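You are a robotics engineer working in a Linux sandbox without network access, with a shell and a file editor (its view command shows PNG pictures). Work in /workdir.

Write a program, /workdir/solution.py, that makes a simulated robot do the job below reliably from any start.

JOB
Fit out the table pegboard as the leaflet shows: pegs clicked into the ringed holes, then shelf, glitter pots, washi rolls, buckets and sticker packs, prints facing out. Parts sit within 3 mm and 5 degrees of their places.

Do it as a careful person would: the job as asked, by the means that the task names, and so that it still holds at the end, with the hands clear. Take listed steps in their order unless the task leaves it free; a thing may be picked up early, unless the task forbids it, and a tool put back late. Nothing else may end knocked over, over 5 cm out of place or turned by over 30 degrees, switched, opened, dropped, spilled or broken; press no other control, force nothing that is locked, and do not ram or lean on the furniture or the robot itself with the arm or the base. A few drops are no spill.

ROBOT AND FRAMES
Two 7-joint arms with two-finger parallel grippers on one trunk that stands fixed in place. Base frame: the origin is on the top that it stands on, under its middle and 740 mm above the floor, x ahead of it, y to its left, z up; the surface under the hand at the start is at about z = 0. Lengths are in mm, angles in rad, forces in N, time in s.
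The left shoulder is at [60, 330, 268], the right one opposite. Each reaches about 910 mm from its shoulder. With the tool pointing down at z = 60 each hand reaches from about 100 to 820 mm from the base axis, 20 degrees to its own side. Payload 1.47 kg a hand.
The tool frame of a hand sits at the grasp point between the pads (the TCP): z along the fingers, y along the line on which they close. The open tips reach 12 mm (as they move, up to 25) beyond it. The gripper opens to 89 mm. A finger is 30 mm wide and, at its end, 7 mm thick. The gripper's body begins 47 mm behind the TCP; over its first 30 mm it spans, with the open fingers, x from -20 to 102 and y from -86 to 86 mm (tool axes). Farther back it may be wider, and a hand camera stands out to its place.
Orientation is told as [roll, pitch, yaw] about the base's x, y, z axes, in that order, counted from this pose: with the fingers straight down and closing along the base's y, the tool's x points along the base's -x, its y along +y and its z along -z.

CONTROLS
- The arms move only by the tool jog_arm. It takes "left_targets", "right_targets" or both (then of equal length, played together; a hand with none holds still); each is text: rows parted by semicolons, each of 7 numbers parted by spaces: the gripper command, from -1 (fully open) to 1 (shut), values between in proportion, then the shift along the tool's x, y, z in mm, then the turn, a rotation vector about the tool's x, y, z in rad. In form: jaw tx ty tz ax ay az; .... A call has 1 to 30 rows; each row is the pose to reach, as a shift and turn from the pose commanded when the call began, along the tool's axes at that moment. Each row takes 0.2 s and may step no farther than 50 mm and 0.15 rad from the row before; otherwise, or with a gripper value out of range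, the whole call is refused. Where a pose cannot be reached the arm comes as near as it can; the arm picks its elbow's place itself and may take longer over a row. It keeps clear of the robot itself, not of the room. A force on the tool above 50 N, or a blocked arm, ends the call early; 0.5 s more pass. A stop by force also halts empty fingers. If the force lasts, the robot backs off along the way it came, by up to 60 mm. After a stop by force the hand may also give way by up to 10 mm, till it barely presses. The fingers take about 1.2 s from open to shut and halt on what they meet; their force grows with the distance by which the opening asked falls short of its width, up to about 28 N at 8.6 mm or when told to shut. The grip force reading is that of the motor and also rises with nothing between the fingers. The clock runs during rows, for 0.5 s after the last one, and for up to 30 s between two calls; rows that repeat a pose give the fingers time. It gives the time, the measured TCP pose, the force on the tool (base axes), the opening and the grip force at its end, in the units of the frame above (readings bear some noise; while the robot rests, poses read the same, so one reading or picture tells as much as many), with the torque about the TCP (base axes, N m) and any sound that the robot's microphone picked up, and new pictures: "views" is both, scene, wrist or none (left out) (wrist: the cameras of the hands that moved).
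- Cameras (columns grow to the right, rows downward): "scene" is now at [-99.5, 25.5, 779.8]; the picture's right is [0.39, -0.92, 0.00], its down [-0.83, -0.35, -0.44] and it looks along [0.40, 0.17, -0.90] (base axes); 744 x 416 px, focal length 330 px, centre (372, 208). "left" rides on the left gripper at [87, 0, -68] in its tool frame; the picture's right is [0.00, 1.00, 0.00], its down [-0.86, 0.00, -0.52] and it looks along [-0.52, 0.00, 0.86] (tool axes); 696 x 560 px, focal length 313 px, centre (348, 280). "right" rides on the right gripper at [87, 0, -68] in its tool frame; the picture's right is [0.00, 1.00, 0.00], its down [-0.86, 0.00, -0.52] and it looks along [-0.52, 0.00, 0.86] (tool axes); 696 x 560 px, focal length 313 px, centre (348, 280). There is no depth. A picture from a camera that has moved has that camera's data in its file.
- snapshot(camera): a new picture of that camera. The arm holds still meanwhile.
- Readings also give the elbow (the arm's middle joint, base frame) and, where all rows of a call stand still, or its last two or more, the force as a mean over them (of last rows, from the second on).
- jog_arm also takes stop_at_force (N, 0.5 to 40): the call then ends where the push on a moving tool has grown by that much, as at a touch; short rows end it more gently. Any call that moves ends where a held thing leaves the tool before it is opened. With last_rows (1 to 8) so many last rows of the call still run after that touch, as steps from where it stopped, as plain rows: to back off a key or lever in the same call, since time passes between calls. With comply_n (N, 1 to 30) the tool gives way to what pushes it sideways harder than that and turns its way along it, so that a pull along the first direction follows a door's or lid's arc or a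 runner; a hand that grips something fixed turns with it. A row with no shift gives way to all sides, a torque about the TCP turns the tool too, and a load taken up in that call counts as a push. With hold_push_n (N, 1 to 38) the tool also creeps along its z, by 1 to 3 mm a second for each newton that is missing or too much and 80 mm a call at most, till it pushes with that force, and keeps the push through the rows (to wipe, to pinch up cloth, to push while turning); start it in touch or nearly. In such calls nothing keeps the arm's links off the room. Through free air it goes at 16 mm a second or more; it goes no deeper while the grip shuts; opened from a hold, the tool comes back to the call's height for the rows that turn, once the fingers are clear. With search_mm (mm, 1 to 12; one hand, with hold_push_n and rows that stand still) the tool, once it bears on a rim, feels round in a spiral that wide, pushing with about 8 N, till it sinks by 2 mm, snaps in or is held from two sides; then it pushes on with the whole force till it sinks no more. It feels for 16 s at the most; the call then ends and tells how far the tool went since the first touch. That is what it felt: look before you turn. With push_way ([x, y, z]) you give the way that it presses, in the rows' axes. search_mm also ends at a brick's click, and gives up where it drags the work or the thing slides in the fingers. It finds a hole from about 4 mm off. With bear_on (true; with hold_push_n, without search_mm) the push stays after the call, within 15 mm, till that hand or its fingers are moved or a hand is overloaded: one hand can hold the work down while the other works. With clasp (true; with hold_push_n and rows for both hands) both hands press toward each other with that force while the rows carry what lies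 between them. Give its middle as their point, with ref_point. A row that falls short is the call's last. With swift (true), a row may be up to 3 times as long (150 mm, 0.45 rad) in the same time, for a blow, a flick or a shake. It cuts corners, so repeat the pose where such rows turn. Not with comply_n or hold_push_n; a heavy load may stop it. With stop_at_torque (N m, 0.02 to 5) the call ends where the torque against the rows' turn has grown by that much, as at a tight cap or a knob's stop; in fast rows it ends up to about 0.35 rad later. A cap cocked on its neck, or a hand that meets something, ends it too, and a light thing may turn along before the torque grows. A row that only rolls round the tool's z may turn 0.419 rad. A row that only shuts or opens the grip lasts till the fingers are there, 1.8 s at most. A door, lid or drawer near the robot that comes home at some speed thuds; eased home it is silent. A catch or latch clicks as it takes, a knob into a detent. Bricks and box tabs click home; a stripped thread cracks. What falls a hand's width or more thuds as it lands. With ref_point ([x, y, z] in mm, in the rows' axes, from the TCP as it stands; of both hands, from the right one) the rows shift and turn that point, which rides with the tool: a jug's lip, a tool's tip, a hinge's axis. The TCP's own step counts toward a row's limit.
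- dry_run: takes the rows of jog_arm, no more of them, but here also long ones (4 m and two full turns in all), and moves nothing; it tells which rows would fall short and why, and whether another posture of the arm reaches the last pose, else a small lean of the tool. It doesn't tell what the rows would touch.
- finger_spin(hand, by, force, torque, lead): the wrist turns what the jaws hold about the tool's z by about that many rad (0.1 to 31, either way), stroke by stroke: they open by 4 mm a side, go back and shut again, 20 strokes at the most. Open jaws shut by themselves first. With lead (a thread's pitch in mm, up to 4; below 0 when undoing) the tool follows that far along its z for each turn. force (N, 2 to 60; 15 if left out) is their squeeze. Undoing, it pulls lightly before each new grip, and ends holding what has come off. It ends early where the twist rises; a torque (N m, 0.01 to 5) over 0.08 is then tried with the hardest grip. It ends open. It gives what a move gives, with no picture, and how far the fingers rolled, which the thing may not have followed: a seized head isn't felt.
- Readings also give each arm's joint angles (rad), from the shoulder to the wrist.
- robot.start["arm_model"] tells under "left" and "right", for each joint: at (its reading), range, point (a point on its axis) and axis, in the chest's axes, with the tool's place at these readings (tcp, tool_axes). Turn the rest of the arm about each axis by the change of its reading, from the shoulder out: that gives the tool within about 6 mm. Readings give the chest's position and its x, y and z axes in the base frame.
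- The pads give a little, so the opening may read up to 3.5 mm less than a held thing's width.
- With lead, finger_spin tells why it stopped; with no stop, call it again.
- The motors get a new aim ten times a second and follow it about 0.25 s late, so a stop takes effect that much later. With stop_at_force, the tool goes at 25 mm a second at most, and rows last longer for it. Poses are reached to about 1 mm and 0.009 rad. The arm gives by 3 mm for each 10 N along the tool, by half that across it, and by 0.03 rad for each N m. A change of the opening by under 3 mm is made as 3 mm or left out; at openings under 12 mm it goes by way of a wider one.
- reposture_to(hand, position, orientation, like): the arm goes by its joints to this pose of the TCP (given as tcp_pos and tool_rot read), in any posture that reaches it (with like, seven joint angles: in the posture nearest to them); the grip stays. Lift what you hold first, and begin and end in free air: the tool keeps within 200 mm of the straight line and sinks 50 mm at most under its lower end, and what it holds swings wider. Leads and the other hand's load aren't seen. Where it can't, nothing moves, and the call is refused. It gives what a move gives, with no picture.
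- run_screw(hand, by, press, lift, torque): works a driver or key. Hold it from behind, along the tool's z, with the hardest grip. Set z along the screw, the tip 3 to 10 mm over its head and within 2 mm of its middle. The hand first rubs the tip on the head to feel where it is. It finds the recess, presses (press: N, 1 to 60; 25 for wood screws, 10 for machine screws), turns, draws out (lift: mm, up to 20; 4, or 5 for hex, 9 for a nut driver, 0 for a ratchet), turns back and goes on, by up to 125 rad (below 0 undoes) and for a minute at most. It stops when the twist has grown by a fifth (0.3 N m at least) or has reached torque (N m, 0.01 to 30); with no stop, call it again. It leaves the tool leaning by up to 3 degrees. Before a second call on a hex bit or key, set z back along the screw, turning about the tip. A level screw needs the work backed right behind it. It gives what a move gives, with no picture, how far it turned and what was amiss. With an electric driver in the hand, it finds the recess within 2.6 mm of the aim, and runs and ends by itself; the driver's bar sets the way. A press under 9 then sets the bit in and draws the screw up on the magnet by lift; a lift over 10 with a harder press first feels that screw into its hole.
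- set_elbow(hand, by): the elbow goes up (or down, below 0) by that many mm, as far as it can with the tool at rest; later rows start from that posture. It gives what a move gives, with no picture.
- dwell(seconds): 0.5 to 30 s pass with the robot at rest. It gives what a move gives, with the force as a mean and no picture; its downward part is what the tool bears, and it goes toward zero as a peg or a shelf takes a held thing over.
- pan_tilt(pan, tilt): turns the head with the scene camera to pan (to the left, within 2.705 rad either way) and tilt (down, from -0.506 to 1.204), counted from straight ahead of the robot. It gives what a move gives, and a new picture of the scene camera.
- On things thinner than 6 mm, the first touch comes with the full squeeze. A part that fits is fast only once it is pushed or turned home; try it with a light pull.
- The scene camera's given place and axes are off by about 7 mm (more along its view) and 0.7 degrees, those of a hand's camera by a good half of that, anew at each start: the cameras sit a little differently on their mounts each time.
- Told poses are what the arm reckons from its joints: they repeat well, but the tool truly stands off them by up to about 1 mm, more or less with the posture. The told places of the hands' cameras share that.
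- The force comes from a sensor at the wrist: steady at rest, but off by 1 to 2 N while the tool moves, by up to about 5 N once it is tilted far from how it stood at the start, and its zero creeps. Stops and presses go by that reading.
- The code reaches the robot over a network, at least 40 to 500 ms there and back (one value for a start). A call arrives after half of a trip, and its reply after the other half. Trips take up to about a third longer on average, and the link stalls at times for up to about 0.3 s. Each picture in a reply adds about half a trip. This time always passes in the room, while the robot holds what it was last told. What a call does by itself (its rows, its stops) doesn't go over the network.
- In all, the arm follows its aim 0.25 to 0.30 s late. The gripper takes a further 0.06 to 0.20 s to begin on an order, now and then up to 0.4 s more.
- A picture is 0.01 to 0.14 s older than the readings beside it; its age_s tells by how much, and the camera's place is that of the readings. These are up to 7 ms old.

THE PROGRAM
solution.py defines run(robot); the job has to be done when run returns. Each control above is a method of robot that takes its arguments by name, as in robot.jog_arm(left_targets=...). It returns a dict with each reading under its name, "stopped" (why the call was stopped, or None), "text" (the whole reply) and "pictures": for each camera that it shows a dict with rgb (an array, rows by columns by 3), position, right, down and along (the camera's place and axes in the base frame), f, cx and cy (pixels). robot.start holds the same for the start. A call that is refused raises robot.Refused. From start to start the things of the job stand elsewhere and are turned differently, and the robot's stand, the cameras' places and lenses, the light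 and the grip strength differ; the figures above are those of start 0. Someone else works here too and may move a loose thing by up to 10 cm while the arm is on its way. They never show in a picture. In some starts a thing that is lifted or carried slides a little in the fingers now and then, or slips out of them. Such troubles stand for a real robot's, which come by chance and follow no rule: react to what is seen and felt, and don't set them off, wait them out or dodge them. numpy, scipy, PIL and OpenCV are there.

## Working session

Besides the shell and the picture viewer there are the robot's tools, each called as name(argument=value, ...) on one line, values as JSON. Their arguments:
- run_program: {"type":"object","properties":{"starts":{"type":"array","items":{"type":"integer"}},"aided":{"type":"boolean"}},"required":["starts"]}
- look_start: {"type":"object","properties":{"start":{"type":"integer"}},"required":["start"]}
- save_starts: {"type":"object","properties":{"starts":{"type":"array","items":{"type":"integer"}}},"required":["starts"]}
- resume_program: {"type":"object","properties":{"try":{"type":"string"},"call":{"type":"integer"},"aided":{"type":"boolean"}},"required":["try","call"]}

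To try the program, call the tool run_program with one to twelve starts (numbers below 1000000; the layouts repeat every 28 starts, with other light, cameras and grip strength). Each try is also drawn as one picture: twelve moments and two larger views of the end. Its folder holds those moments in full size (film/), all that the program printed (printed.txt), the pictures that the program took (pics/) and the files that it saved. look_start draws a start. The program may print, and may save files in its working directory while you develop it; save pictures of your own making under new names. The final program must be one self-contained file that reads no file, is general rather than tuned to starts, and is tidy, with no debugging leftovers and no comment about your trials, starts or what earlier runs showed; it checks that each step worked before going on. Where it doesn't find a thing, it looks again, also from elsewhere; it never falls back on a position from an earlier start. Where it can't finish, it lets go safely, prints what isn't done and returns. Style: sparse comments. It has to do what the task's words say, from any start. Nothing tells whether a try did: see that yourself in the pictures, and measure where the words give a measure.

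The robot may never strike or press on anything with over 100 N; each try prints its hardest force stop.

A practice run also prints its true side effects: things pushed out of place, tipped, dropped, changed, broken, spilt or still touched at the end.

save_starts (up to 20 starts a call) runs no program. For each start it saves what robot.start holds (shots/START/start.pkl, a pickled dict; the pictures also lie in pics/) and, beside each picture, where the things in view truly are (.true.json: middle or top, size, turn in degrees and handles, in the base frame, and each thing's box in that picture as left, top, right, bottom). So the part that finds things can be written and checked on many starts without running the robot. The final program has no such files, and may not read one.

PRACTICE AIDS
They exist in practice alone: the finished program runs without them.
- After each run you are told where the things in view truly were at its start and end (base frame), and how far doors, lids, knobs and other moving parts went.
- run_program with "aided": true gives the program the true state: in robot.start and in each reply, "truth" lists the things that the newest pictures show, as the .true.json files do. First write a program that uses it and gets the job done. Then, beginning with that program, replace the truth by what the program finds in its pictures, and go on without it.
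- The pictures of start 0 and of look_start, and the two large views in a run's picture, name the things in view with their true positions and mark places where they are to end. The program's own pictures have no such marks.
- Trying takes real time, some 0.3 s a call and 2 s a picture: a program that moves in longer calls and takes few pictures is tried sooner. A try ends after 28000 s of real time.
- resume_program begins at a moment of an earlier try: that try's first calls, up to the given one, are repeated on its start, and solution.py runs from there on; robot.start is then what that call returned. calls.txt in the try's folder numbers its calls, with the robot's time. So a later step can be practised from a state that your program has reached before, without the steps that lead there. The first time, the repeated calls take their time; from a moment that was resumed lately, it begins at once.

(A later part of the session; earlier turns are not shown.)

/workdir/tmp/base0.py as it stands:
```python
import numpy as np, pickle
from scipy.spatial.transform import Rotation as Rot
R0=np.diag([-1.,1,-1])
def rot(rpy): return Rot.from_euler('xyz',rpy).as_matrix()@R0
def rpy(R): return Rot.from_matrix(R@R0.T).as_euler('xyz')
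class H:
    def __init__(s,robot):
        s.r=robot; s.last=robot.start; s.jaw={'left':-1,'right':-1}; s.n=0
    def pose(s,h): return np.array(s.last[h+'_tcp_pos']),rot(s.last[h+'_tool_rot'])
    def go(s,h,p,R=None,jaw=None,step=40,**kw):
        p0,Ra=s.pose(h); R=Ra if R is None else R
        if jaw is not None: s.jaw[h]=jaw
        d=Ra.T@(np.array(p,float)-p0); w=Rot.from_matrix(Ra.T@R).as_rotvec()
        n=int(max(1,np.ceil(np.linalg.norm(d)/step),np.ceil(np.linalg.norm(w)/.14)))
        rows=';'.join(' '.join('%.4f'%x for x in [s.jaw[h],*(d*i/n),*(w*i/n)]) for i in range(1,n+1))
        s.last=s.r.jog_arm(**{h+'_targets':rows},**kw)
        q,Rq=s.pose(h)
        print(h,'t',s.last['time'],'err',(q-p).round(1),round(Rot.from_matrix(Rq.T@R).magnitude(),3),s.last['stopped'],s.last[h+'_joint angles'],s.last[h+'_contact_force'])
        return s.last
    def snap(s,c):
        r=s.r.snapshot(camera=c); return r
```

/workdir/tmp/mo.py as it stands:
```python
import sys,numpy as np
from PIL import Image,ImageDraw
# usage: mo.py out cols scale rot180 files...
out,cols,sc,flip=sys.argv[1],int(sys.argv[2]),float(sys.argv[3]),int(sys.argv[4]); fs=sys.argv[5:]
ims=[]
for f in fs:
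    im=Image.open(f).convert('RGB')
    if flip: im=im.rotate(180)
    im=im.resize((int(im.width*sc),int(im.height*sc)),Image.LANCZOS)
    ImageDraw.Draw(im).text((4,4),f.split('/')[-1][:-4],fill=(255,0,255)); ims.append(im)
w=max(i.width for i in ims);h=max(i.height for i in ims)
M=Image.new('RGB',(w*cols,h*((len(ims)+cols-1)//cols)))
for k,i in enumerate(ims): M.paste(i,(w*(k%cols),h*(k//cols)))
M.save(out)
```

View /workdir/tmp/a.png

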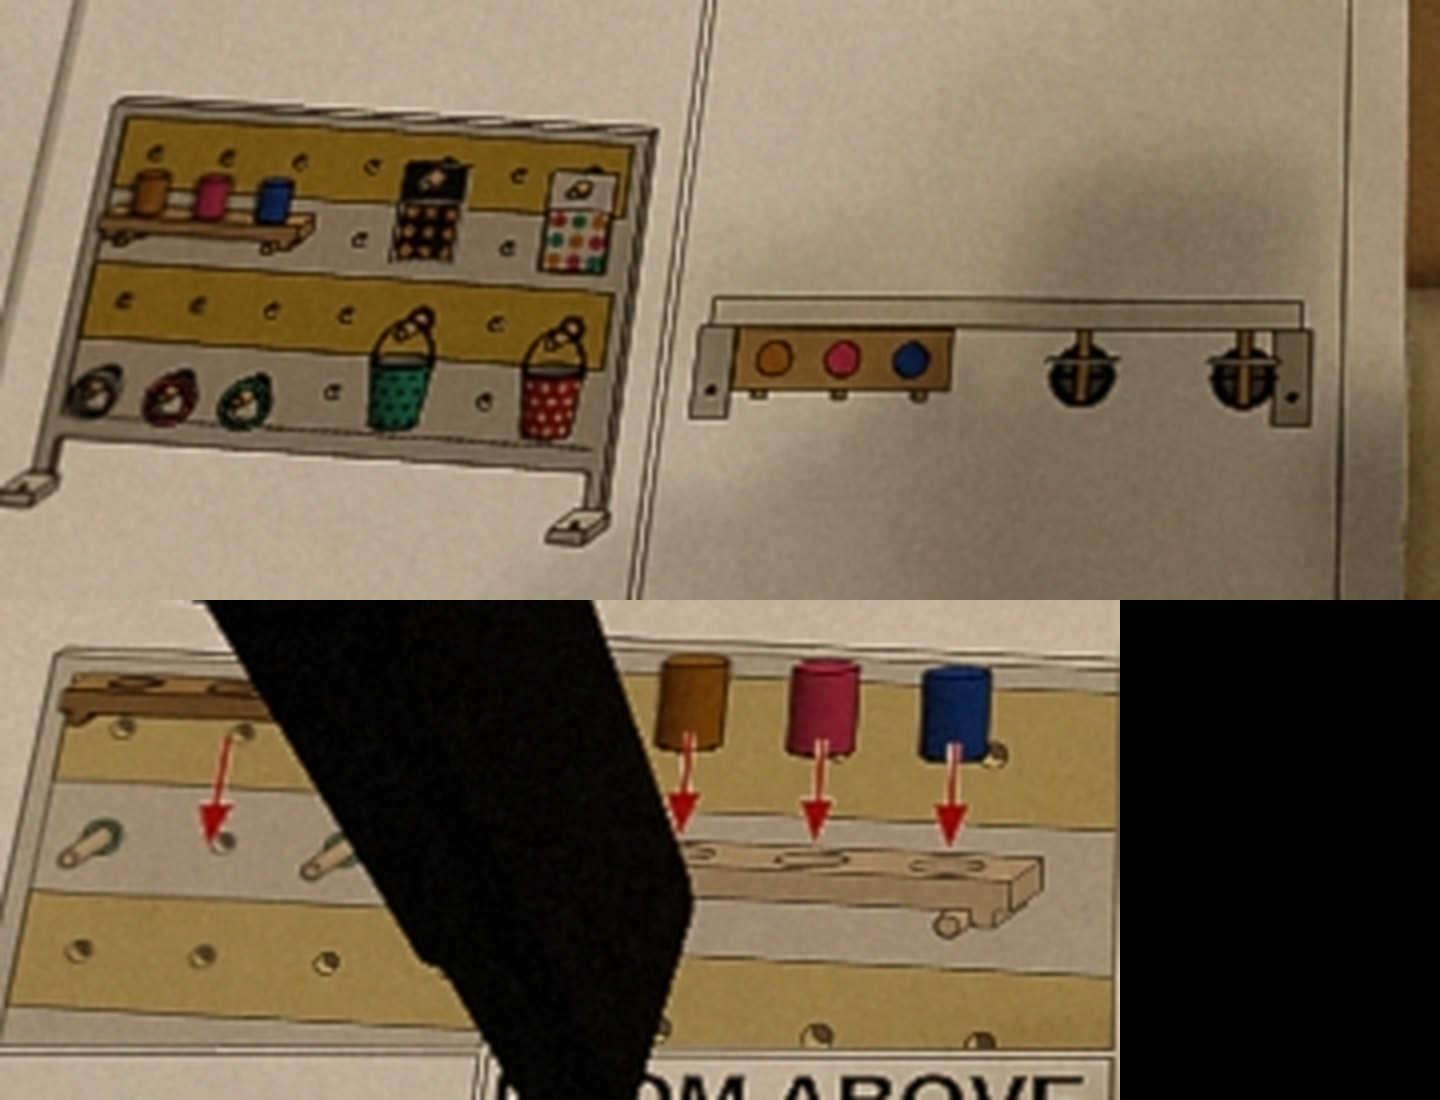

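View /workdir/tmp/b.png

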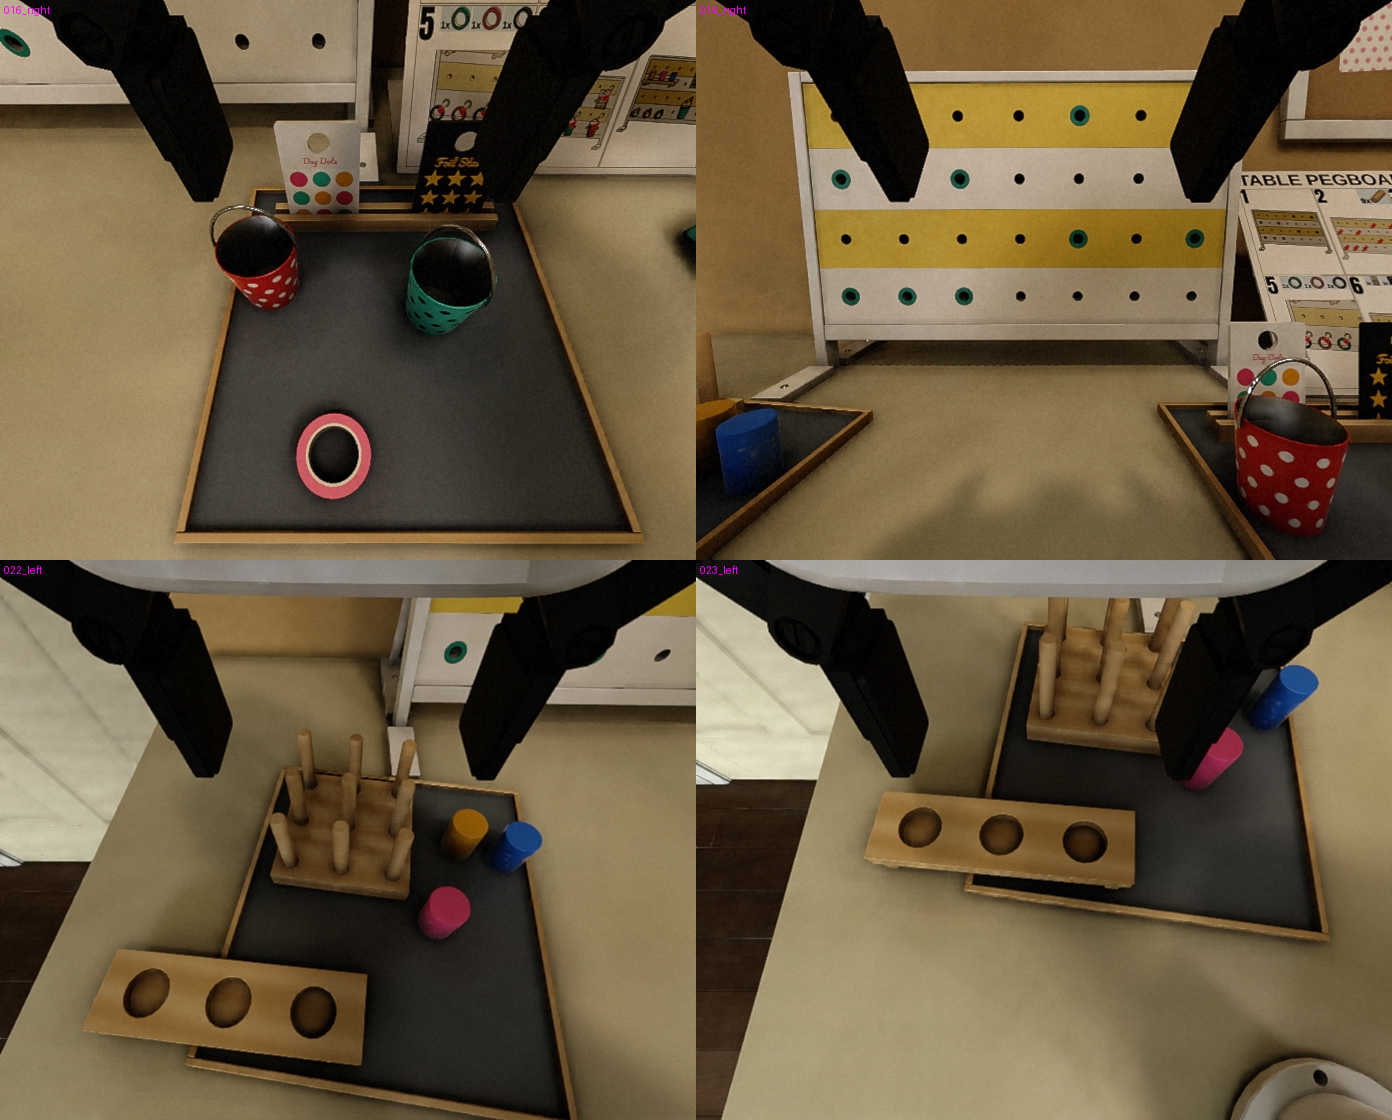

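View /workdir/runs/005_start0/film.png

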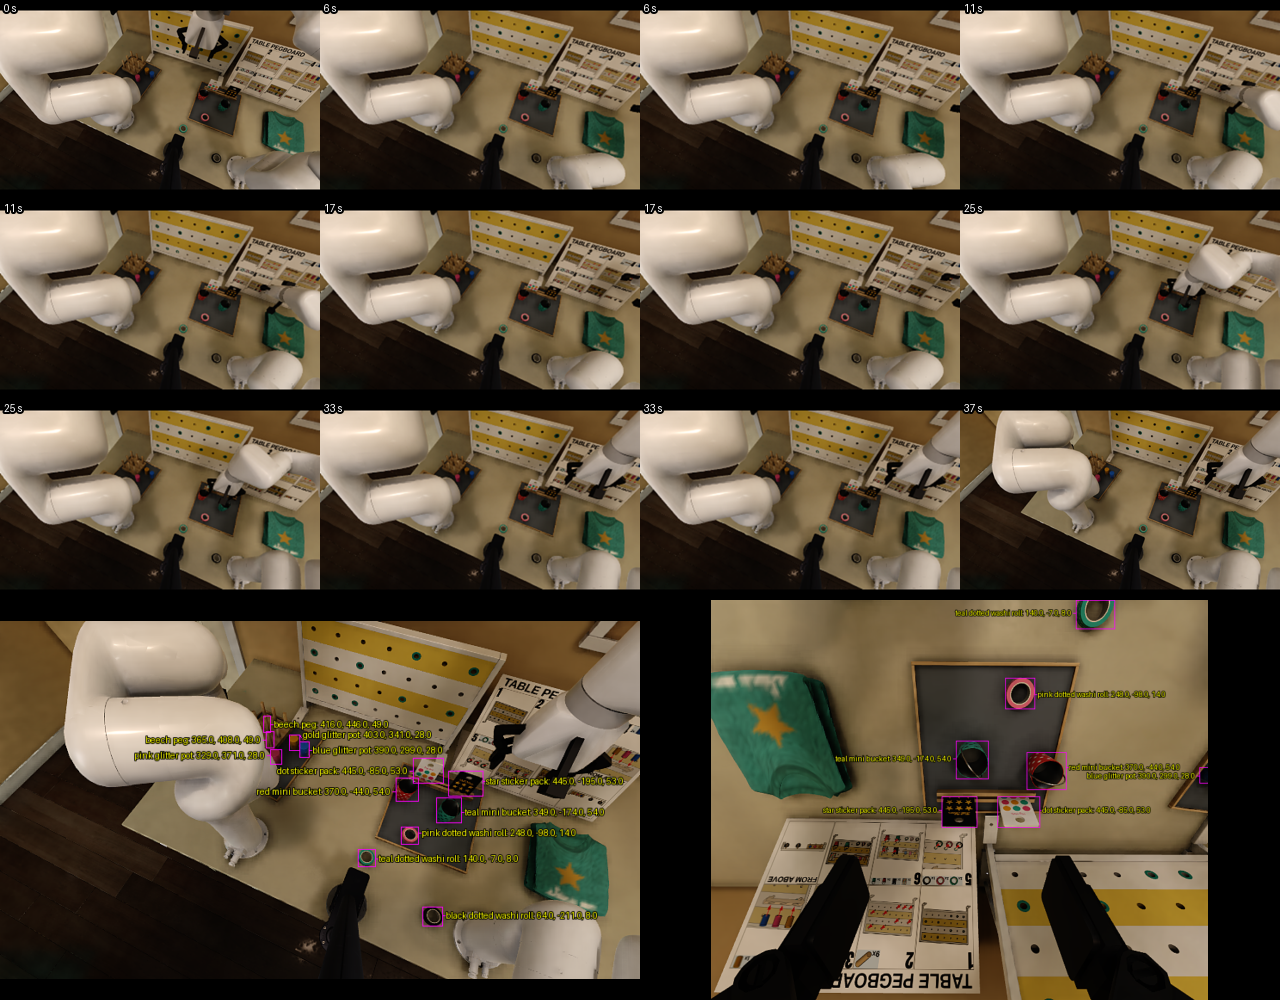

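```bash
cd /workdir; ls runs/005_start0/film; python3 - <<'E'
import json,glob
ks=set();ns=set()
for f in glob.glob('shots/*/pics/*.true.json'):
    d=json.load(open(f)); ks|=set(d)
    for t in d['things']: ks|=set('t.'+k for k in t); ns.add((t['name'],tuple(t['size'])))
print(ks);print(sorted(ns))
import pickle
for s in range(28):
    d=pickle.load(open(f'shots/{s}/start.pkl','rb'))
    print(s,[(c,p['f'],p['rgb'].shape[:2]) for c,p in d['pictures'].items()],d['left_joint angles'],d['right_joint angles'])
E
```

```text
00_0s.png
01_6s.png
02_6s.png
03_11s.png
04_11s.png
05_17s.png
06_17s.png
07_25s.png
08_25s.png
09_33s.png
10_33s.png
11_37s.png
{'t.name', 't.tilt', 't.yaw', 'things', 't.foot_top_z', 'time_s', 't.box', 't.size', 't.centre'}
[('beech peg', (12.0, 12.0, 85.0)), ('black dotted washi roll', (44.0, 44.0, 15.0)), ('blue glitter pot', (30.0, 30.0, 44.0)), ('dot sticker pack', (62.0, 4.0, 95.0)), ('gold glitter pot', (30.0, 30.0, 44.0)), ('pink dotted washi roll', (44.0, 44.0, 15.0)), ('pink glitter pot', (30.0, 30.0, 44.0)), ('pot shelf', (190.0, 54.0, 23.0)), ('red mini bucket', (59.0, 51.0, 96.0)), ('star sticker pack', (62.0, 4.0, 95.0)), ('teal dotted washi roll', (44.0, 44.0, 15.0)), ('teal mini bucket', (59.0, 51.0, 96.0))]
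0 [('scene', 330.0, (416, 744)), ('right', 313.2, (560, 696)), ('left', 313.2, (560, 696))] [-0.915, -0.71, 0.248, 1.73, 0.188, 2.098, 2.513] [0.911, -0.031, 0.073, 1.614, 0.002, 1.559, -2.157]
1 [('scene', 283.5, (416, 744)), ('right', 313.2, (560, 696)), ('left', 313.2, (560, 696))] [-0.817, -0.161, 0.204, 1.424, 0.035, 1.876, 2.539] [0.728, 0.012, 0.073, 1.566, -0.002, 1.564, -2.342]
2 [('scene', 259.0, (416, 744)), ('right', 313.2, (560, 696)), ('left', 313.2, (560, 696))] [1.066, -0.405, -0.38, 1.752, -0.148, 1.763, -2.457] [1.171, -0.403, -0.449, 1.742, -0.176, 1.765, -2.421]
3 [('scene', 262.7, (416, 744)), ('right', 313.2, (560, 696)), ('left', 313.2, (560, 696))] [-1.009, -0.375, 0.377, 1.534, 0.147, 1.955, 2.538] [0.878, -0.087, 0.072, 1.677, 0.005, 1.552, -2.194]
4 [('scene', 329.1, (416, 744)), ('right', 313.2, (560, 696)), ('left', 313.2, (560, 696))] [0.654, 0.003, 0.091, 1.367, 0.0, 1.772, -2.395] [1.183, -0.614, -0.421, 1.696, -0.262, 2.004, -2.421]
5 [('scene', 329.4, (416, 744)), ('right', 313.2, (560, 696)), ('left', 313.2, (560, 696))] [-1.066, -0.457, 0.457, 1.606, 0.211, 1.944, 2.569] [0.843, -0.026, 0.082, 1.34, 0.0, 1.826, -2.218]
6 [('scene', 294.0, (416, 744)), ('right', 313.2, (560, 696)), ('left', 313.2, (560, 696))] [1.084, -0.379, -0.389, 1.794, -0.143, 1.7, -2.44] [0.967, -0.29, -0.291, 1.709, -0.084, 1.709, -2.466]
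7 [('scene', 331.8, (416, 744)), ('right', 313.2, (560, 696)), ('left', 313.2, (560, 696))] [0.857, -0.293, -0.22, 1.665, -0.065, 1.763, -2.506] [1.189, -0.691, -0.45, 1.981, -0.288, 1.791, -2.374]
8 [('scene', 279.0, (416, 744)), ('right', 313.2, (560, 696)), ('left', 313.2, (560, 696))] [-0.965, -0.272, 0.305, 1.475, 0.087, 1.927, 2.501] [0.867, -0.058, 0.099, 1.644, 0.005, 1.553, -2.175]
9 [('scene', 249.2, (416, 744)), ('right', 313.2, (560, 696)), ('left', 313.2, (560, 696))] [1.159, -0.796, -0.36, 1.78, -0.295, 2.105, -2.391] [0.759, 0.058, 0.072, 1.513, -0.003, 1.571, -2.313]
10 [('scene', 308.1, (416, 744)), ('right', 313.2, (560, 696)), ('left', 313.2, (560, 696))] [-1.164, -0.499, 0.562, 1.606, 0.279, 1.955, 2.59] [0.885, -0.066, 0.077, 1.656, 0.005, 1.553, -2.182]
11 [('scene', 316.3, (416, 744)), ('right', 313.2, (560, 696)), ('left', 313.2, (560, 696))] [-0.576, -0.225, 0.059, 1.497, 0.016, 1.869, 2.627] [0.74, 0.176, 0.178, 1.368, -0.03, 1.6, -2.227]
12 [('scene', 291.7, (416, 744)), ('right', 313.2, (560, 696)), ('left', 313.2, (560, 696))] [-1.045, -0.6, 0.389, 1.658, 0.241, 2.037, 2.532] [0.67, 0.035, 0.124, 1.435, -0.005, 1.674, -2.351]
13 [('scene', 265.6, (416, 744)), ('right', 313.2, (560, 696)), ('left', 313.2, (560, 696))] [-1.004, -0.457, 0.443, 1.592, 0.206, 1.96, 2.62] [0.745, 0.056, 0.084, 1.517, -0.003, 1.571, -2.313]
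14 [('scene', 312.6, (416, 744)), ('right', 313.2, (560, 696)), ('left', 313.2, (560, 696))] [1.255, -0.92, -0.38, 1.93, -0.347, 2.07, -2.295] [0.766, -0.143, 0.075, 1.433, 0.012, 1.852, -2.299]
15 [('scene', 255.5, (416, 744)), ('right', 313.2, (560, 696)), ('left', 313.2, (560, 696))] [-1.33, -0.162, 0.066, 1.531, 0.012, 1.773, 1.881] [0.843, -0.047, 0.086, 1.422, 0.003, 1.766, -2.211]
16 [('scene', 317.9, (416, 744)), ('right', 313.2, (560, 696)), ('left', 313.2, (560, 696))] [-1.054, -0.386, 0.466, 1.604, 0.178, 1.88, 2.578] [0.902, -0.005, 0.077, 1.468, 0.0, 1.679, -2.164]
17 [('scene', 248.2, (416, 744)), ('right', 313.2, (560, 696)), ('left', 313.2, (560, 696))] [-1.204, -0.218, -0.038, 1.719, -0.009, 1.639, 1.901] [0.965, 0.033, 0.028, 1.384, -0.002, 1.723, -2.149]
18 [('scene', 293.3, (416, 744)), ('right', 313.2, (560, 696)), ('left', 313.2, (560, 696))] [0.559, -0.148, 0.063, 1.459, 0.009, 1.831, -2.519] [1.173, -0.688, -0.44, 1.972, -0.281, 1.798, -2.384]
19 [('scene', 282.2, (416, 744)), ('right', 313.2, (560, 696)), ('left', 313.2, (560, 696))] [-0.696, -0.546, 0.155, 1.988, 0.08, 1.693, 2.588] [0.826, -0.037, 0.082, 1.323, 0.003, 1.855, -2.234]
20 [('scene', 252.8, (416, 744)), ('right', 313.2, (560, 696)), ('left', 313.2, (560, 696))] [0.703, -0.232, 0.079, 1.511, 0.019, 1.862, -2.356] [1.222, -0.571, -0.452, 1.686, -0.258, 1.969, -2.407]
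21 [('scene', 282.8, (416, 744)), ('right', 313.2, (560, 696)), ('left', 313.2, (560, 696))] [0.967, -0.742, -0.319, 1.897, -0.23, 1.95, -2.501] [0.703, -0.29, 0.103, 1.817, 0.03, 1.614, -2.339]
22 [('scene', 312.7, (416, 744)), ('right', 313.2, (560, 696)), ('left', 313.2, (560, 696))] [-1.545, -0.202, -0.003, 1.662, -0.002, 1.682, 1.593] [0.831, -0.093, 0.089, 1.55, 0.009, 1.682, -2.222]
23 [('scene', 291.3, (416, 744)), ('right', 313.2, (560, 696)), ('left', 313.2, (560, 696))] [-1.504, -0.171, -0.04, 1.562, -0.005, 1.751, 1.595] [0.834, -0.012, 0.077, 1.262, 0.002, 1.89, -2.229]
24 [('scene', 264.1, (416, 744)), ('right', 313.2, (560, 696)), ('left', 313.2, (560, 696))] [-1.346, -0.405, -0.126, 1.562, -0.052, 1.981, 1.658] [0.892, -0.066, 0.072, 1.653, 0.005, 1.555, -2.18]
25 [('scene', 248.8, (416, 744)), ('right', 313.2, (560, 696)), ('left', 313.2, (560, 696))] [-0.82, -0.468, 0.267, 1.618, 0.131, 1.972, 2.616] [0.733, 0.045, 0.052, 1.372, -0.003, 1.726, -2.356]
26 [('scene', 250.1, (416, 744)), ('right', 313.2, (560, 696)), ('left', 313.2, (560, 696))] [1.0, -0.529, -0.346, 1.792, -0.18, 1.848, -2.491] [0.864, -0.234, -0.195, 1.696, -0.042, 1.676, -2.477]
27 [('scene', 275.8, (416, 744)), ('right', 313.2, (560, 696)), ('left', 313.2, (560, 696))] [1.084, -0.372, -0.389, 1.782, -0.14, 1.705, -2.44] [1.124, -0.367, -0.419, 1.653, -0.152, 1.824, -2.449]
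```

```bash
cd /workdir; cat > tmp/cam.py <<'E'
import json,numpy as np
from PIL import Image
def load(path):
    p=json.load(open(path+'.json'))
    for k in ('position','right','down','along'): p[k]=np.array(p[k])
    p['rgb']=np.array(Image.open(path+'.png').convert('RGB')); return p
def ray(p,u,v): return p['along']+p['right']*(u-p['cx'])/p['f']+p['down']*(v-p['cy'])/p['f']
def atz(p,u,v,z):
    r=ray(p,u,v); return p['position']+r*(z-p['position'][2])/r[2]
def tri(obs):
    A=np.zeros((3,3));b=np.zeros(3)
    for p,u,v in obs:
        r=ray(p,u,v);r/=np.linalg.norm(r);M=np.eye(3)-np.outer(r,r);A+=M;b+=M@p['position']
    return np.linalg.solve(A,b)
def proj(p,X):
    d=np.asarray(X,float)-p['position']; z=d@p['along']
    return np.stack([p['cx']+p['f']*(d@p['right'])/z,p['cy']+p['f']*(d@p['down'])/z],-1)
E
python3 - <<'E'
import sys; sys.path.insert(0,'tmp')
from cam import *
P='runs/005_start0/pics/'
a,b,c,d=[load(P+n) for n in ('002_right','005_right','007_right','009_right')]
f=lambda p,u,v:(p,696-u,560-v)
print('BR',tri([f(a,530,383),f(b,1046-696,417)]), atz(*f(a,530,383),0), atz(*f(a,62,376),0))
print('mid 3/4',tri([f(a,406,228),f(b,877-696,183),f(c,528,743-560)]))
print('mid 2/3',tri([f(a,298,228),f(c,365,743-560),f(d,1222-696,743-560)]))
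print('mid 1/2',tri([f(a,190,227),f(d,1063-696,743-560)]))
print('bot 3/4',tri([f(a,406,375),f(b,849-696,400),f(c,548,962-560)]))
print('bot 2/3',tri([f(a,294,373),f(c,366,961-560),f(d,1241-696,960-560)]))
print('top 1/2',tri([f(a,196,96),f(c,225,576-560),f(d,1062-696,575-560)]))
E
```

```text
BR [ 505.49087568 -582.82720929    9.9587125 ] [ 517.09203557 -591.25480602    0.        ] [ 5.22836137e+02 -1.50344396e+02  2.84217094e-14]
mid 3/4 [ 572.852869   -475.53566475  130.82597407]
mid 2/3 [ 574.24381522 -374.52280037  130.76875424]
mid 1/2 [ 576.8416036  -273.7202653   130.63119574]
bot 3/4 [ 508.71443781 -473.46729542   16.60906548]
bot 2/3 [ 512.38816605 -373.33963353   14.4024118 ]
top 1/2 [ 638.23431943 -274.59147608  243.23895913]
```

```bash
cd /workdir; cat > tmp/k.py <<'E'
import pickle,numpy as np
from scipy.spatial.transform import Rotation as Rot
np.set_printoptions(suppress=True,precision=3,linewidth=150)
for s in (0,2,22):
  d=pickle.load(open(f'shots/{s}/start.pkl','rb'))
  for h in ('left','right'):
    m=d['arm_model'][h]; P=np.array(m['point']);A=np.array(m['axis']);t=np.array(m['tcp']);T=np.array(m['tool_axes']).T
    A/=np.linalg.norm(A,axis=1)[:,None]
    for j in range(7):
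        R=Rot.from_rotvec(-A[j]*m['at'][j]).as_matrix()
        P[j+1:]=(P[j+1:]-P[j])@R.T+P[j];A[j+1:]=A[j+1:]@R.T;t=R@(t-P[j])+P[j];T=R@T
    print(s,h);print(np.hstack([P.round(1),A.round(3)]));print(t,T.T.round(3).tolist())
E
python3 tmp/k.py
```

```text
0 left
[[ 60.  330.    0.    0.    0.   -1. ]
 [ 60.  330.    0.    0.    1.    0. ]
 [ 60.  330.  293.    0.    0.   -1. ]
 [112.5 330.  293.    0.    1.    0. ]
 [ 34.9 330.  635.6   0.   -0.   -1. ]
 [ 34.9 330.  635.6   0.    1.    0. ]
 [-41.1 330.  732.5   0.    0.   -1. ]]
[-41.064 329.96  882.323] [[-1.0, 0.0, -0.0], [-0.0, -1.0, -0.0], [-0.0, -0.0, 1.0]]
0 right
[[  60.  -330.     0.     0.     0.     1. ]
 [  60.  -330.     0.    -0.     1.     0. ]
 [  60.  -330.   293.    -0.     0.     1. ]
 [ 112.5 -330.   293.    -0.     1.     0. ]
 [  35.  -330.1  635.5   -0.    -0.     1. ]
 [  35.  -330.1  635.5    0.     1.    -0. ]
 [ -41.1 -330.   732.5   -0.     0.     1. ]]
[ -41.091 -329.968  882.291] [[-1.0, -0.0, -0.0], [0.0, -1.0, 0.0], [-0.0, 0.0, 1.0]]
2 left
[[ 60.  330.    0.    0.    0.   -1. ]
 [ 60.  330.    0.    0.    1.    0. ]
 [ 60.  330.  293.1  -0.    0.   -1. ]
 [112.5 329.9 293.1   0.    1.    0. ]
 [ 35.  330.  635.6   0.    0.   -1. ]
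 [ 35.  330.  635.6   0.    1.   -0. ]
 [-40.9 330.  732.6   0.   -0.   -1. ]]
[-40.864 330.057 882.277] [[-1.0, 0.0, -0.0], [-0.0, -1.0, 0.0], [-0.0, 0.0, 1.0]]
2 right
[[  60.  -330.     0.     0.     0.     1. ]
 [  60.  -330.     0.    -0.     1.     0. ]
 [  60.  -329.9  293.    -0.     0.     1. ]
 [ 112.6 -330.   293.     0.     1.     0. ]
 [  35.1 -330.   635.5   -0.    -0.     1. ]
 [  35.1 -330.   635.5    0.     1.    -0. ]
 [ -41.  -330.   732.5   -0.     0.     1. ]]
[ -41.073 -329.91   882.318] [[-1.0, 0.0, -0.0], [-0.0, -1.0, 0.0], [-0.0, 0.0, 1.0]]
22 left
[[ 60.  330.    0.    0.    0.   -1. ]
 [ 60.  330.    0.   -0.    1.    0. ]
 [ 60.  330.  293.1   0.   -0.   -1. ]
 [112.5 330.  293.    0.    1.   -0. ]
 [ 34.9 330.  635.5   0.   -0.   -1. ]
 [ 34.9 330.  635.5   0.    1.   -0. ]
 [-41.  330.  732.6   0.   -0.   -1. ]]
[-40.98  329.987 882.39 ] [[-1.0, 0.0, -0.0], [-0.0, -1.0, 0.0], [-0.0, 0.0, 1.0]]
22 right
[[  60.  -330.     0.     0.     0.     1. ]
 [  60.  -330.     0.    -0.     1.     0. ]
 [  60.  -330.   293.1    0.    -0.     1. ]
 [ 112.5 -330.   293.     0.     1.     0. ]
 [  35.  -330.   635.5   -0.    -0.     1. ]
 [  35.  -330.   635.5    0.     1.    -0. ]
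 [ -41.  -330.   732.5   -0.     0.     1. ]]
[ -40.998 -330.014  882.264] [[-1.0, -0.0, -0.0], [0.0, -1.0, 0.0], [-0.0, 0.0, 1.0]]
```

```bash
cd /workdir; cat > tmp/kin0.py <<'E'
SH={'left':np.array([60.,330,268]),'right':np.array([60.,-330,268])}
SG={'left':np.array([-1.,1,-1,1,-1,1,-1]),'right':np.ones(7)}
QLO=np.array([-3.054,-2.024,-3.054,-0.052,-3.054,-1.658,-3.054]); QHI=np.array([3.054,2.059,3.054,3.159,3.054,3.106,3.054])
UP=np.array([52.5,0,293]);FO=np.array([-77.5,0,342.5]);HA=np.array([-76,0,246.8]);FL=np.diag([-1.,-1,1])
def rz(a):
    a=np.asarray(a,float);c,s=np.cos(a),np.sin(a);R=np.zeros(a.shape+(3,3));R[...,0,0]=c;R[...,0,1]=-s;R[...,1,0]=s;R[...,1,1]=c;R[...,2,2]=1;return R
def ry(a):
    a=np.asarray(a,float);c,s=np.cos(a),np.sin(a);R=np.zeros(a.shape+(3,3));R[...,0,0]=c;R[...,0,2]=s;R[...,2,0]=-s;R[...,2,2]=c;R[...,1,1]=1;return R
def fk(h,q):
    q=np.asarray(q,float)*SG[h]
    R3=rz(q[...,0])@ry(q[...,1])@rz(q[...,2]);R4=R3@ry(q[...,3]);R6=R4@rz(q[...,4])@ry(q[...,5])
    E=SH[h]+R3@UP;W=E+R4@FO
    return W+R6@HA,R6@rz(q[...,6])@FL,E,W
def wrap(a): return (a+np.pi)%(2*np.pi)-np.pi
def ik(h,p,T,n=240):
    q7=np.linspace(QLO[6],QHI[6],n);R6=T@FL@rz(-q7);v=p-R6@HA-SH[h]
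    a,b=np.linalg.norm(UP),np.linalg.norm(FO);c=((v*v).sum(1)-a*a-b*b)/(2*a*b)
    ok=abs(c)<1;q7,R6,v,c=q7[ok],R6[ok],v[ok],c[ok]
    q4=np.arccos(c)+np.arctan2(UP[0],UP[2])-np.arctan2(FO[0],FO[2])
    v4=ry(-q4)@UP+FO;v6=np.einsum('nji,nj->ni',R6,v);s=-v6[:,1]/v4[:,0]
    ok=abs(s)<1;q7,R6,q4,v4,v6,s=q7[ok],R6[ok],q4[ok],v4[ok],v6[ok],s[ok]
    out=[]
    for q5 in (np.arcsin(s),wrap(np.pi-np.arcsin(s))):
        q6=wrap(np.arctan2(v4[:,0]*np.cos(q5),v4[:,2])-np.arctan2(v6[:,0],v6[:,2]))
        R3=R6@ry(-q6)@rz(-q5)@ry(-q4)
        for g in (1,-1):
            q2=g*np.arccos(np.clip(R3[:,2,2],-1,1));q1=np.arctan2(g*R3[:,1,2],g*R3[:,0,2]);q3=np.arctan2(g*R3[:,2,1],-g*R3[:,2,0])
            out.append(np.stack([q1,q2,q3,q4,q5,q6,q7],1))
    Q=np.vstack(out)*SG[h]
    return Q[((Q>QLO)&(Q<QHI)).all(1)]
def frame(z,x):
    z=np.array(z,float);z/=np.linalg.norm(z);x=np.array(x,float);x-=z*(x@z);x/=np.linalg.norm(x);return np.stack([x,np.cross(z,x),z],1)
def repost(s,h,p,R,like=None):
    q0=np.array(s.last[h+'_joint angles']) if like is None else np.array(like)
    Q=ik(h,np.array(p,float),R); E=fk(h,Q)[2]
    c=np.abs(Q-q0).sum(1)*.3-np.minimum(np.minimum(Q-QLO,QHI-Q).min(1),.4)*5-E[:,2]/100
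    q=Q[c.argmin()]
    s.last=s.r.reposture_to(hand=h,position=[float(x) for x in p],orientation=[float(x) for x in rpy(R)],like=[float(x) for x in q])
    print('repost',h,s.last['time'],q0.round(2),'->',q.round(2),s.last[h+'_joint angles'],(s.pose(h)[0]-p).round(1),s.last['stopped'])
E
cat tmp/base0.py tmp/kin0.py > tmp/t.py; cat >> tmp/t.py <<'E'
d=pickle.load(open('shots/0/start.pkl','rb'))
np.set_printoptions(suppress=True,precision=2,linewidth=150)
for h in SH:
    q=np.array(d[h+'_joint angles']);p,R,E,W=fk(h,q);print(p,d[h+'_tcp_pos'],rpy(R),E)
    Q=ik(h,p,R);print(len(Q),abs(fk(h,Q)[0]-p).max(),abs(fk(h,Q)[1]-R).max(),Q[abs(Q-q).sum(1).argmin()],q)
for p,R in [((545,-525,127),rot([0,-1.065,0])),((545,-323,127),rot([0,-1.065,0])),((260,290,280),frame([0,1,0],[0,0,-1])),((260,290,280),frame([0,1,0],[1,0,0]))]:
    Q=ik('right',np.array(p,float),R);m=np.minimum(Q-QLO,QHI-Q).min(1);print(len(Q),m.max(),Q[m.argmax()],fk('right',Q[m.argmax()])[2:])
E
python3 tmp/t.py
```

```text
[255.5  386.18 514.93] [255.6, 386.0, 515.4] [-0. -0.  0.] [-22.71 201.36 523.37]
396 5.684341886080801e-13 5.080571380267074e-16 [-0.91 -0.71  0.25  1.73  0.19  2.1   2.52] [-0.92 -0.71  0.25  1.73  0.19  2.1   2.51]
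[315.58  55.73 388.93] [315.5, 55.9, 388.8] [-0.  0. -0.] [  83.49 -293.48  562.48]
223 4.661160346586257e-12 7.8834508365766e-15 [ 0.81 -0.03  0.17  1.61  0.01  1.56 -2.16] [ 0.91 -0.03  0.07  1.61  0.    1.56 -2.16]
607 0.7254005532830283 [-0.68  0.14  0.19  2.43  2.33  0.58  0.45] (array([ 137.12, -379.35,  551.24]), array([ 362.3 , -492.13,  306.52]))
630 0.43627674713784836 [ 1.15  1.   -1.29  2.72 -0.39 -1.22 -2.11] (array([ 210.27, -118.  ,  413.19]), array([ 310.25, -388.28,  212.53]))
560 0.8532950119752729 [ 0.08  1.21  1.33  2.23 -0.31 -0.76  2.19] (array([ 333.01, -256.04,  360.74]), array([197.89,  43.2 , 236.2 ]))
560 0.8884465552299763 [ 0.1   1.17  1.29  2.22 -0.35 -0.77  0.68] (array([ 329.24, -253.53,  369.34]), array([200.77,  43.2 , 232.37]))
```

```bash
cd /workdir; cat tmp/base0.py tmp/kin0.py > solution.py; cat >> solution.py <<'E'
def run(robot):
    np.set_printoptions(suppress=True,precision=2,linewidth=150)
    h=H(robot)
    def still(hd,jaw,**kw):
        h.jaw[hd]=jaw
        h.last=robot.jog_arm(**{hd+'_targets':';'.join(['%f 0 0 0 0 0 0'%jaw]*4)},**kw); print('open',h.last[hd+'_opening'],h.last[hd+'_grasp_force'])
    # gripper shape
    h.go('left',[330,250,420],rot([0,0,0]))if False else None
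    h.go('right',[300,-150,400],rot([0,0,0]))
    repost(h,'right',(260,0,300),frame([0,1,0],[0,0,-1]))
    h.go('left',[347,240,440],rot([0,0,0]))
    h.go('right',(260,290,280),frame([0,1,0],[0,0,-1]))
    for j in (-1,-.3,.5,1):
        still('right',j); h.snap('left')
    h.go('right',(260,290,280),frame([0,1,0],[1,0,0]),views='wrist'); h.snap('left')
    h.go('right',(260,340,280)); h.snap('left')
    h.go('right',(260,0,300),jaw=-1)
    h.go('left',[255,386,515])
    # board
    repost(h,'right',(330,0,300),frame([1,0,-.1],[0,0,1]))
    h.go('right',(380,130,200),frame([1,0,.1],[0,0,1]),views='wrist')
    h.go('right',(450,-20,200),frame([1,0.2,0],[0,0,1]),views='wrist')
    h.go('right',(450,250,220),frame([1,0.2,-.2],[0,0,1]),views='wrist')
    h.go('right',(400,150,220),frame([1,0.,-.2],[0,1,1]),views='wrist')
    h.go('right',(400,150,220),frame([1,0.3,-.2],[0,-1,1]),views='wrist')
    h.go('right',(520,120,160),frame([1,0.,-.1],[0,0,1]),views='wrist')
    h.go('right',(330,0,300),frame([1,0,-.1],[0,0,1]))
    repost(h,'right',(400,-424,300),rot([0,-1.065,0]),like=[-0.68,0.14,0.19,2.43,2.33,0.58,0.45])
    for y in (-525,-424,-323):
        h.go('right',(520,y,141),rot([0,-1.065,0]))
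        h.go('right',(543,y,128),rot([0,-1.065,0]),views='wrist')
        h.go('right',(520,y,141),rot([0,-1.065,0]))
    h.go('right',(540,-323,220))
    h.go('right',(560,-240,200),views='wrist')
    h.go('right',(595,-424,230),views='wrist')
    h.go('right',(595,-525,230),views='wrist')
E
```

```text
(no output)
```

run_program(starts=[0])

```text
start 0: the program ran to its end; ended at 80 s after 40 calls; force stops 0; side effects: none; picture: runs/006_start0/film.png
truly, at the start (base frame, mm): pot shelf middle [266.0, 529.0, 15.0], turned -96.0 degrees; gold glitter pot middle [403.0, 341.0, 28.0], turned -8.0 degrees; pink glitter pot middle [329.0, 371.0, 28.0], turned 72.0 degrees; blue glitter pot middle [390.0, 299.0, 28.0], turned -10.0 degrees; black dotted washi roll middle [64.0, -211.0, 8.0], turned 40.0 degrees; pink dotted washi roll middle [248.0, -98.0, 14.0], turned 157.0 degrees; teal dotted washi roll middle [140.0, -7.0, 8.0], turned 154.0 degrees; teal mini bucket middle [349.0, -174.0, 54.0], turned 39.0 degrees; red mini bucket middle [370.0, -44.0, 54.0], turned 90.0 degrees; star sticker pack middle [445.0, -195.0, 53.0], turned -90.0 degrees; dot sticker pack middle [445.0, -85.0, 53.0], turned -90.0 degrees; beech peg middle [377.0, 497.0, 49.0], turned 82.0 degrees; beech peg middle [371.0, 452.0, 49.0], turned 82.0 degrees; beech peg middle [365.0, 408.0, 49.0], turned 82.0 degrees; beech peg middle [421.0, 491.0, 49.0], turned 82.0 degrees; beech peg middle [416.0, 446.0, 49.0], turned 82.0 degrees
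truly, at the end (base frame, mm): pot shelf middle [266.0, 529.0, 15.0], turned -96.0 degrees; gold glitter pot middle [403.0, 341.0, 28.0], turned -8.0 degrees; pink glitter pot middle [329.0, 371.0, 28.0], turned 72.0 degrees; blue glitter pot middle [390.0, 299.0, 28.0], turned -10.0 degrees; black dotted washi roll middle [64.0, -211.0, 8.0], turned 40.0 degrees; pink dotted washi roll middle [248.0, -98.0, 14.0], turned 157.0 degrees; teal dotted washi roll middle [140.0, -7.0, 8.0], turned 154.0 degrees; teal mini bucket middle [349.0, -174.0, 54.0], turned 39.0 degrees; red mini bucket middle [370.0, -44.0, 54.0], turned 90.0 degrees; star sticker pack middle [445.0, -195.0, 53.0], turned -90.0 degrees; dot sticker pack middle [445.0, -85.0, 53.0], turned -90.0 degrees; beech peg middle [377.0, 497.0, 49.0], turned 82.0 degrees; beech peg middle [371.0, 452.0, 49.0], turned 82.0 degrees; beech peg middle [365.0, 408.0, 49.0], turned 82.0 degrees; beech peg middle [421.0, 491.0, 49.0], turned 82.0 degrees; beech peg middle [416.0, 446.0, 49.0], turned 82.0 degrees
 -1.199, 1.278, 2.691, -0.67, 0.398, 1.883] [-0.2  0.1  0.4] None
right t 36.4 err [ 0.5 -0.5 -0.1] 0.009 None [0.625, 0.724, 0.876, 2.145, -2.105, 2.0, 2.489] [-5.3, 0.2, 1.2]
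right t 39.0 err [-1.4  0.9 -0.2] 0.006 None [0.052, 0.138, 0.953, 2.658, -2.318, 1.372, 2.775] [-4.9, 0.2, 0.9]
right t 41.4 err [-0.6  0.5 -2.2] 0.004 None [0.529, 0.791, 0.918, 1.768, -2.171, 1.45, 2.155] [-4.3, 0.2, 0.4]
right t 43.4 err [ 0.2 -0.6  1.5] 0.002 None [0.513, 0.548, 0.941, 2.053, -1.866, 1.611, 1.534] [-4.3, 0.4, 0.5]
right t 46.7 err [-1.3  1.2  1. ] 0.005 None [0.033, 0.675, 1.339, 2.285, -2.246, 1.527, 3.047] [-4.4, 0.1, 1.0]
right t 49.6 err [ 0.8 -1.1 -0.9] 0.002 None [0.321, 0.815, 0.883, 1.997, -2.283, 1.632, 2.365] [-4.5, 0.6, 0.8]
right t 52.0 err [ 0.2 -0.7 -0.5] 0.006 None [-0.595, 0.482, 2.162, 2.613, -1.754, 1.808, 2.318] [-4.5, 0.7, 0.5]
repost right 57.5 [-0.68  0.14  0.19  2.43  2.33  0.58  0.45] -> [ 0.32 -0.95 -0.41  2.7   2.41 -0.33  0.45] [0.314, -0.949, -0.403, 2.7, 2.403, -0.325, 0.454] [ 0.   0.2 -0.1] None
right t 59.5 err [-0.7  0.9 -0.6] 0.004 None [0.321, 0.047, -0.845, 2.524, 2.253, 0.63, 0.545] [-3.2, 0.6, 0.2]
right t 60.5 err [ 0.4  0.2 -0.3] 0.006 None [0.321, 0.178, -0.817, 2.457, 2.302, 0.681, 0.583] [-3.2, 0.7, 0.4]
right t 61.7 err [-0.6 -0.6  0.2] 0.004 None [0.316, 0.047, -0.841, 2.522, 2.251, 0.63, 0.546] [-3.2, 0.6, 0.4]
right t 63.8 err [ 0.5 -0.7 -0.1] 0.004 None [0.421, -0.084, -0.681, 2.602, 2.697, 0.473, 0.227] [-3.2, 0.6, 0.3]
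right t 64.8 err [0.8 0.5 0.1] 0.006 None [0.431, 0.044, -0.67, 2.546, 2.702, 0.545, 0.293] [-3.2, 0.7, 0.3]
right t 65.8 err [-0.5  0.   0. ] 0.004 None [0.417, -0.089, -0.675, 2.606, 2.702, 0.471, 0.22] [-3.2, 0.8, 0.4]
right t 69.2 err [-0.1 -0.2 -0.5] 0.004 None [-1.272, -0.489, 1.417, 2.662, 2.885, 0.52, 0.707] [-3.2, 0.8, -0.5]
right t 70.1 err [0.8 0.5 0.5] 0.001 None [-1.501, -0.475, 1.625, 2.581, 2.908, 0.541, 0.677] [-3.5, 0.7, 0.2]
right t 71.3 err [-0.3 -1.2 -0.3] 0.004 None [-1.269, -0.476, 1.408, 2.658, 2.882, 0.51, 0.696] [-3.2, 0.8, 0.3]
right t 73.5 err [-0.8  0.9 -0.7] 0.003 None [-0.977, -0.457, 1.089, 2.536, 2.628, 0.279, 0.88] [-3.1, 0.7, 0.4]
right t 75.6 err [-0.6 -0.6  1.4] 0.001 None [-1.196, -0.616, 1.497, 2.405, 2.784, 0.223, 1.014] [-3.4, 0.7, 0.1]
right t 78.2 err [ 0.7  2.  -1.2] 0.002 None [-1.508, -0.234, 1.339, 2.353, 2.332, 0.36, 0.894] [-3.2, 0.3, 0.3]
right t 79.8 err [ 0.7 -0.1  0.1] 0.001 None [-1.635, 0.115, 1.29, 2.238, 2.077, 0.279, 0.775] [-3.3, 0.9, 0.4]
```

```bash
cd /workdir; head -18 runs/006_start0/printed.txt; ls runs/006_start0/pics/*.png | xargs -n1 basename | tr '\n' ' '; P=runs/006_start0/pics; python3 tmp/mo.py tmp/a.png 3 0.8 0 $(ls $P/*left.png | tail -6)
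```

```text
right t 2.0 err [-0.1 -0.3  0. ] 0.0 None [0.796, -0.567, -0.099, 2.058, -0.054, 1.648, -2.435] [0.0, 0.0, -0.1]
solution.py:70: UserWarning: Gimbal lock detected. Setting third angle to zero since it is not possible to uniquely determine all angles.
  repost(h,'right',(260,0,300),frame([0,1,0],[0,0,-1]))
repost right 6.5 [ 0.8  -0.57 -0.1   2.06 -0.05  1.65 -2.44] -> [ 0.74 -0.65 -0.21  2.96  1.9   1.09  0.7 ] [0.728, -0.649, -0.201, 2.958, 1.906, 1.089, 0.705] [-0.2 -0.6  0.1] None
left t 8.2 err [ 0.1 -0.5  0.2] 0.003 None [-0.937, -0.792, 0.637, 1.864, 0.466, 1.923, 2.857] [-0.1, 0.1, 0.2]
right t 10.5 err [-0.1  0.5 -0.5] 0.002 None [0.99, 0.23, 0.159, 2.142, 2.569, 0.869, 0.354] [-3.5, -1.9, 1.4]
open 88.9 0.0
open 58.1 0.1
open 22.0 0.1
open 0.0 22.8
right t 22.8 err [-0.1 -0.5  0.2] 0.008 None [1.094, 0.225, 0.045, 2.147, 2.562, 0.883, -1.194] [-3.4, -2.0, 1.3]
right t 24.3 err [0.3 0.9 0.5] 0.002 None [1.182, 0.36, 0.003, 1.95, 2.592, 0.82, -1.178] [-3.4, -1.8, 1.4]
right t 27.1 err [-1.2 -0.6  0. ] 0.005 None [0.831, -0.665, -0.295, 2.953, 1.887, 1.031, -0.883] [-3.4, -2.0, 1.2]
left t 28.9 err [-0.1  0.5  0.3] 0.004 None [-0.906, -0.71, 0.241, 1.731, 0.187, 2.096, 2.513] [0.0, 0.2, -0.1]
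repost right 32.9 [ 0.83 -0.66 -0.3   2.95  1.88  1.03 -0.88] -> [ 2.03  0.37 -0.54  2.36  1.66 -1.3  -0.47] [-0.058, -1.199, 1.278, 2.691, -0.67, 0.398, 1.883] [-0.2  0.1  0.4] None
right t 36.4 err [ 0.5 -0.5 -0.1] 0.009 None [0.625, 0.724, 0.876, 2.145, -2.105, 2.0, 2.489] [-5.3, 0.2, 1.2]
right t 39.0 err [-1.4  0.9 -0.2] 0.006 None [0.052, 0.138, 0.953, 2.658, -2.318, 1.372, 2.775] [-4.9, 0.2, 0.9]
right t 41.4 err [-0.6  0.5 -2.2] 0.004 None [0.529, 0.791, 0.918, 1.768, -2.171, 1.45, 2.155] [-4.3, 0.2, 0.4]
000_left.png 000_right.png 000_scene.png 008_left.png 010_left.png 012_left.png 015_left.png 016_right.png 018_left.png 020_left.png 025_right.png 027_right.png 028_right.png 029_right.png 031_right.png 032_right.png 038_right.png 042_right.png 046_right.png 049_right.png 051_right.png 052_right.png 
```

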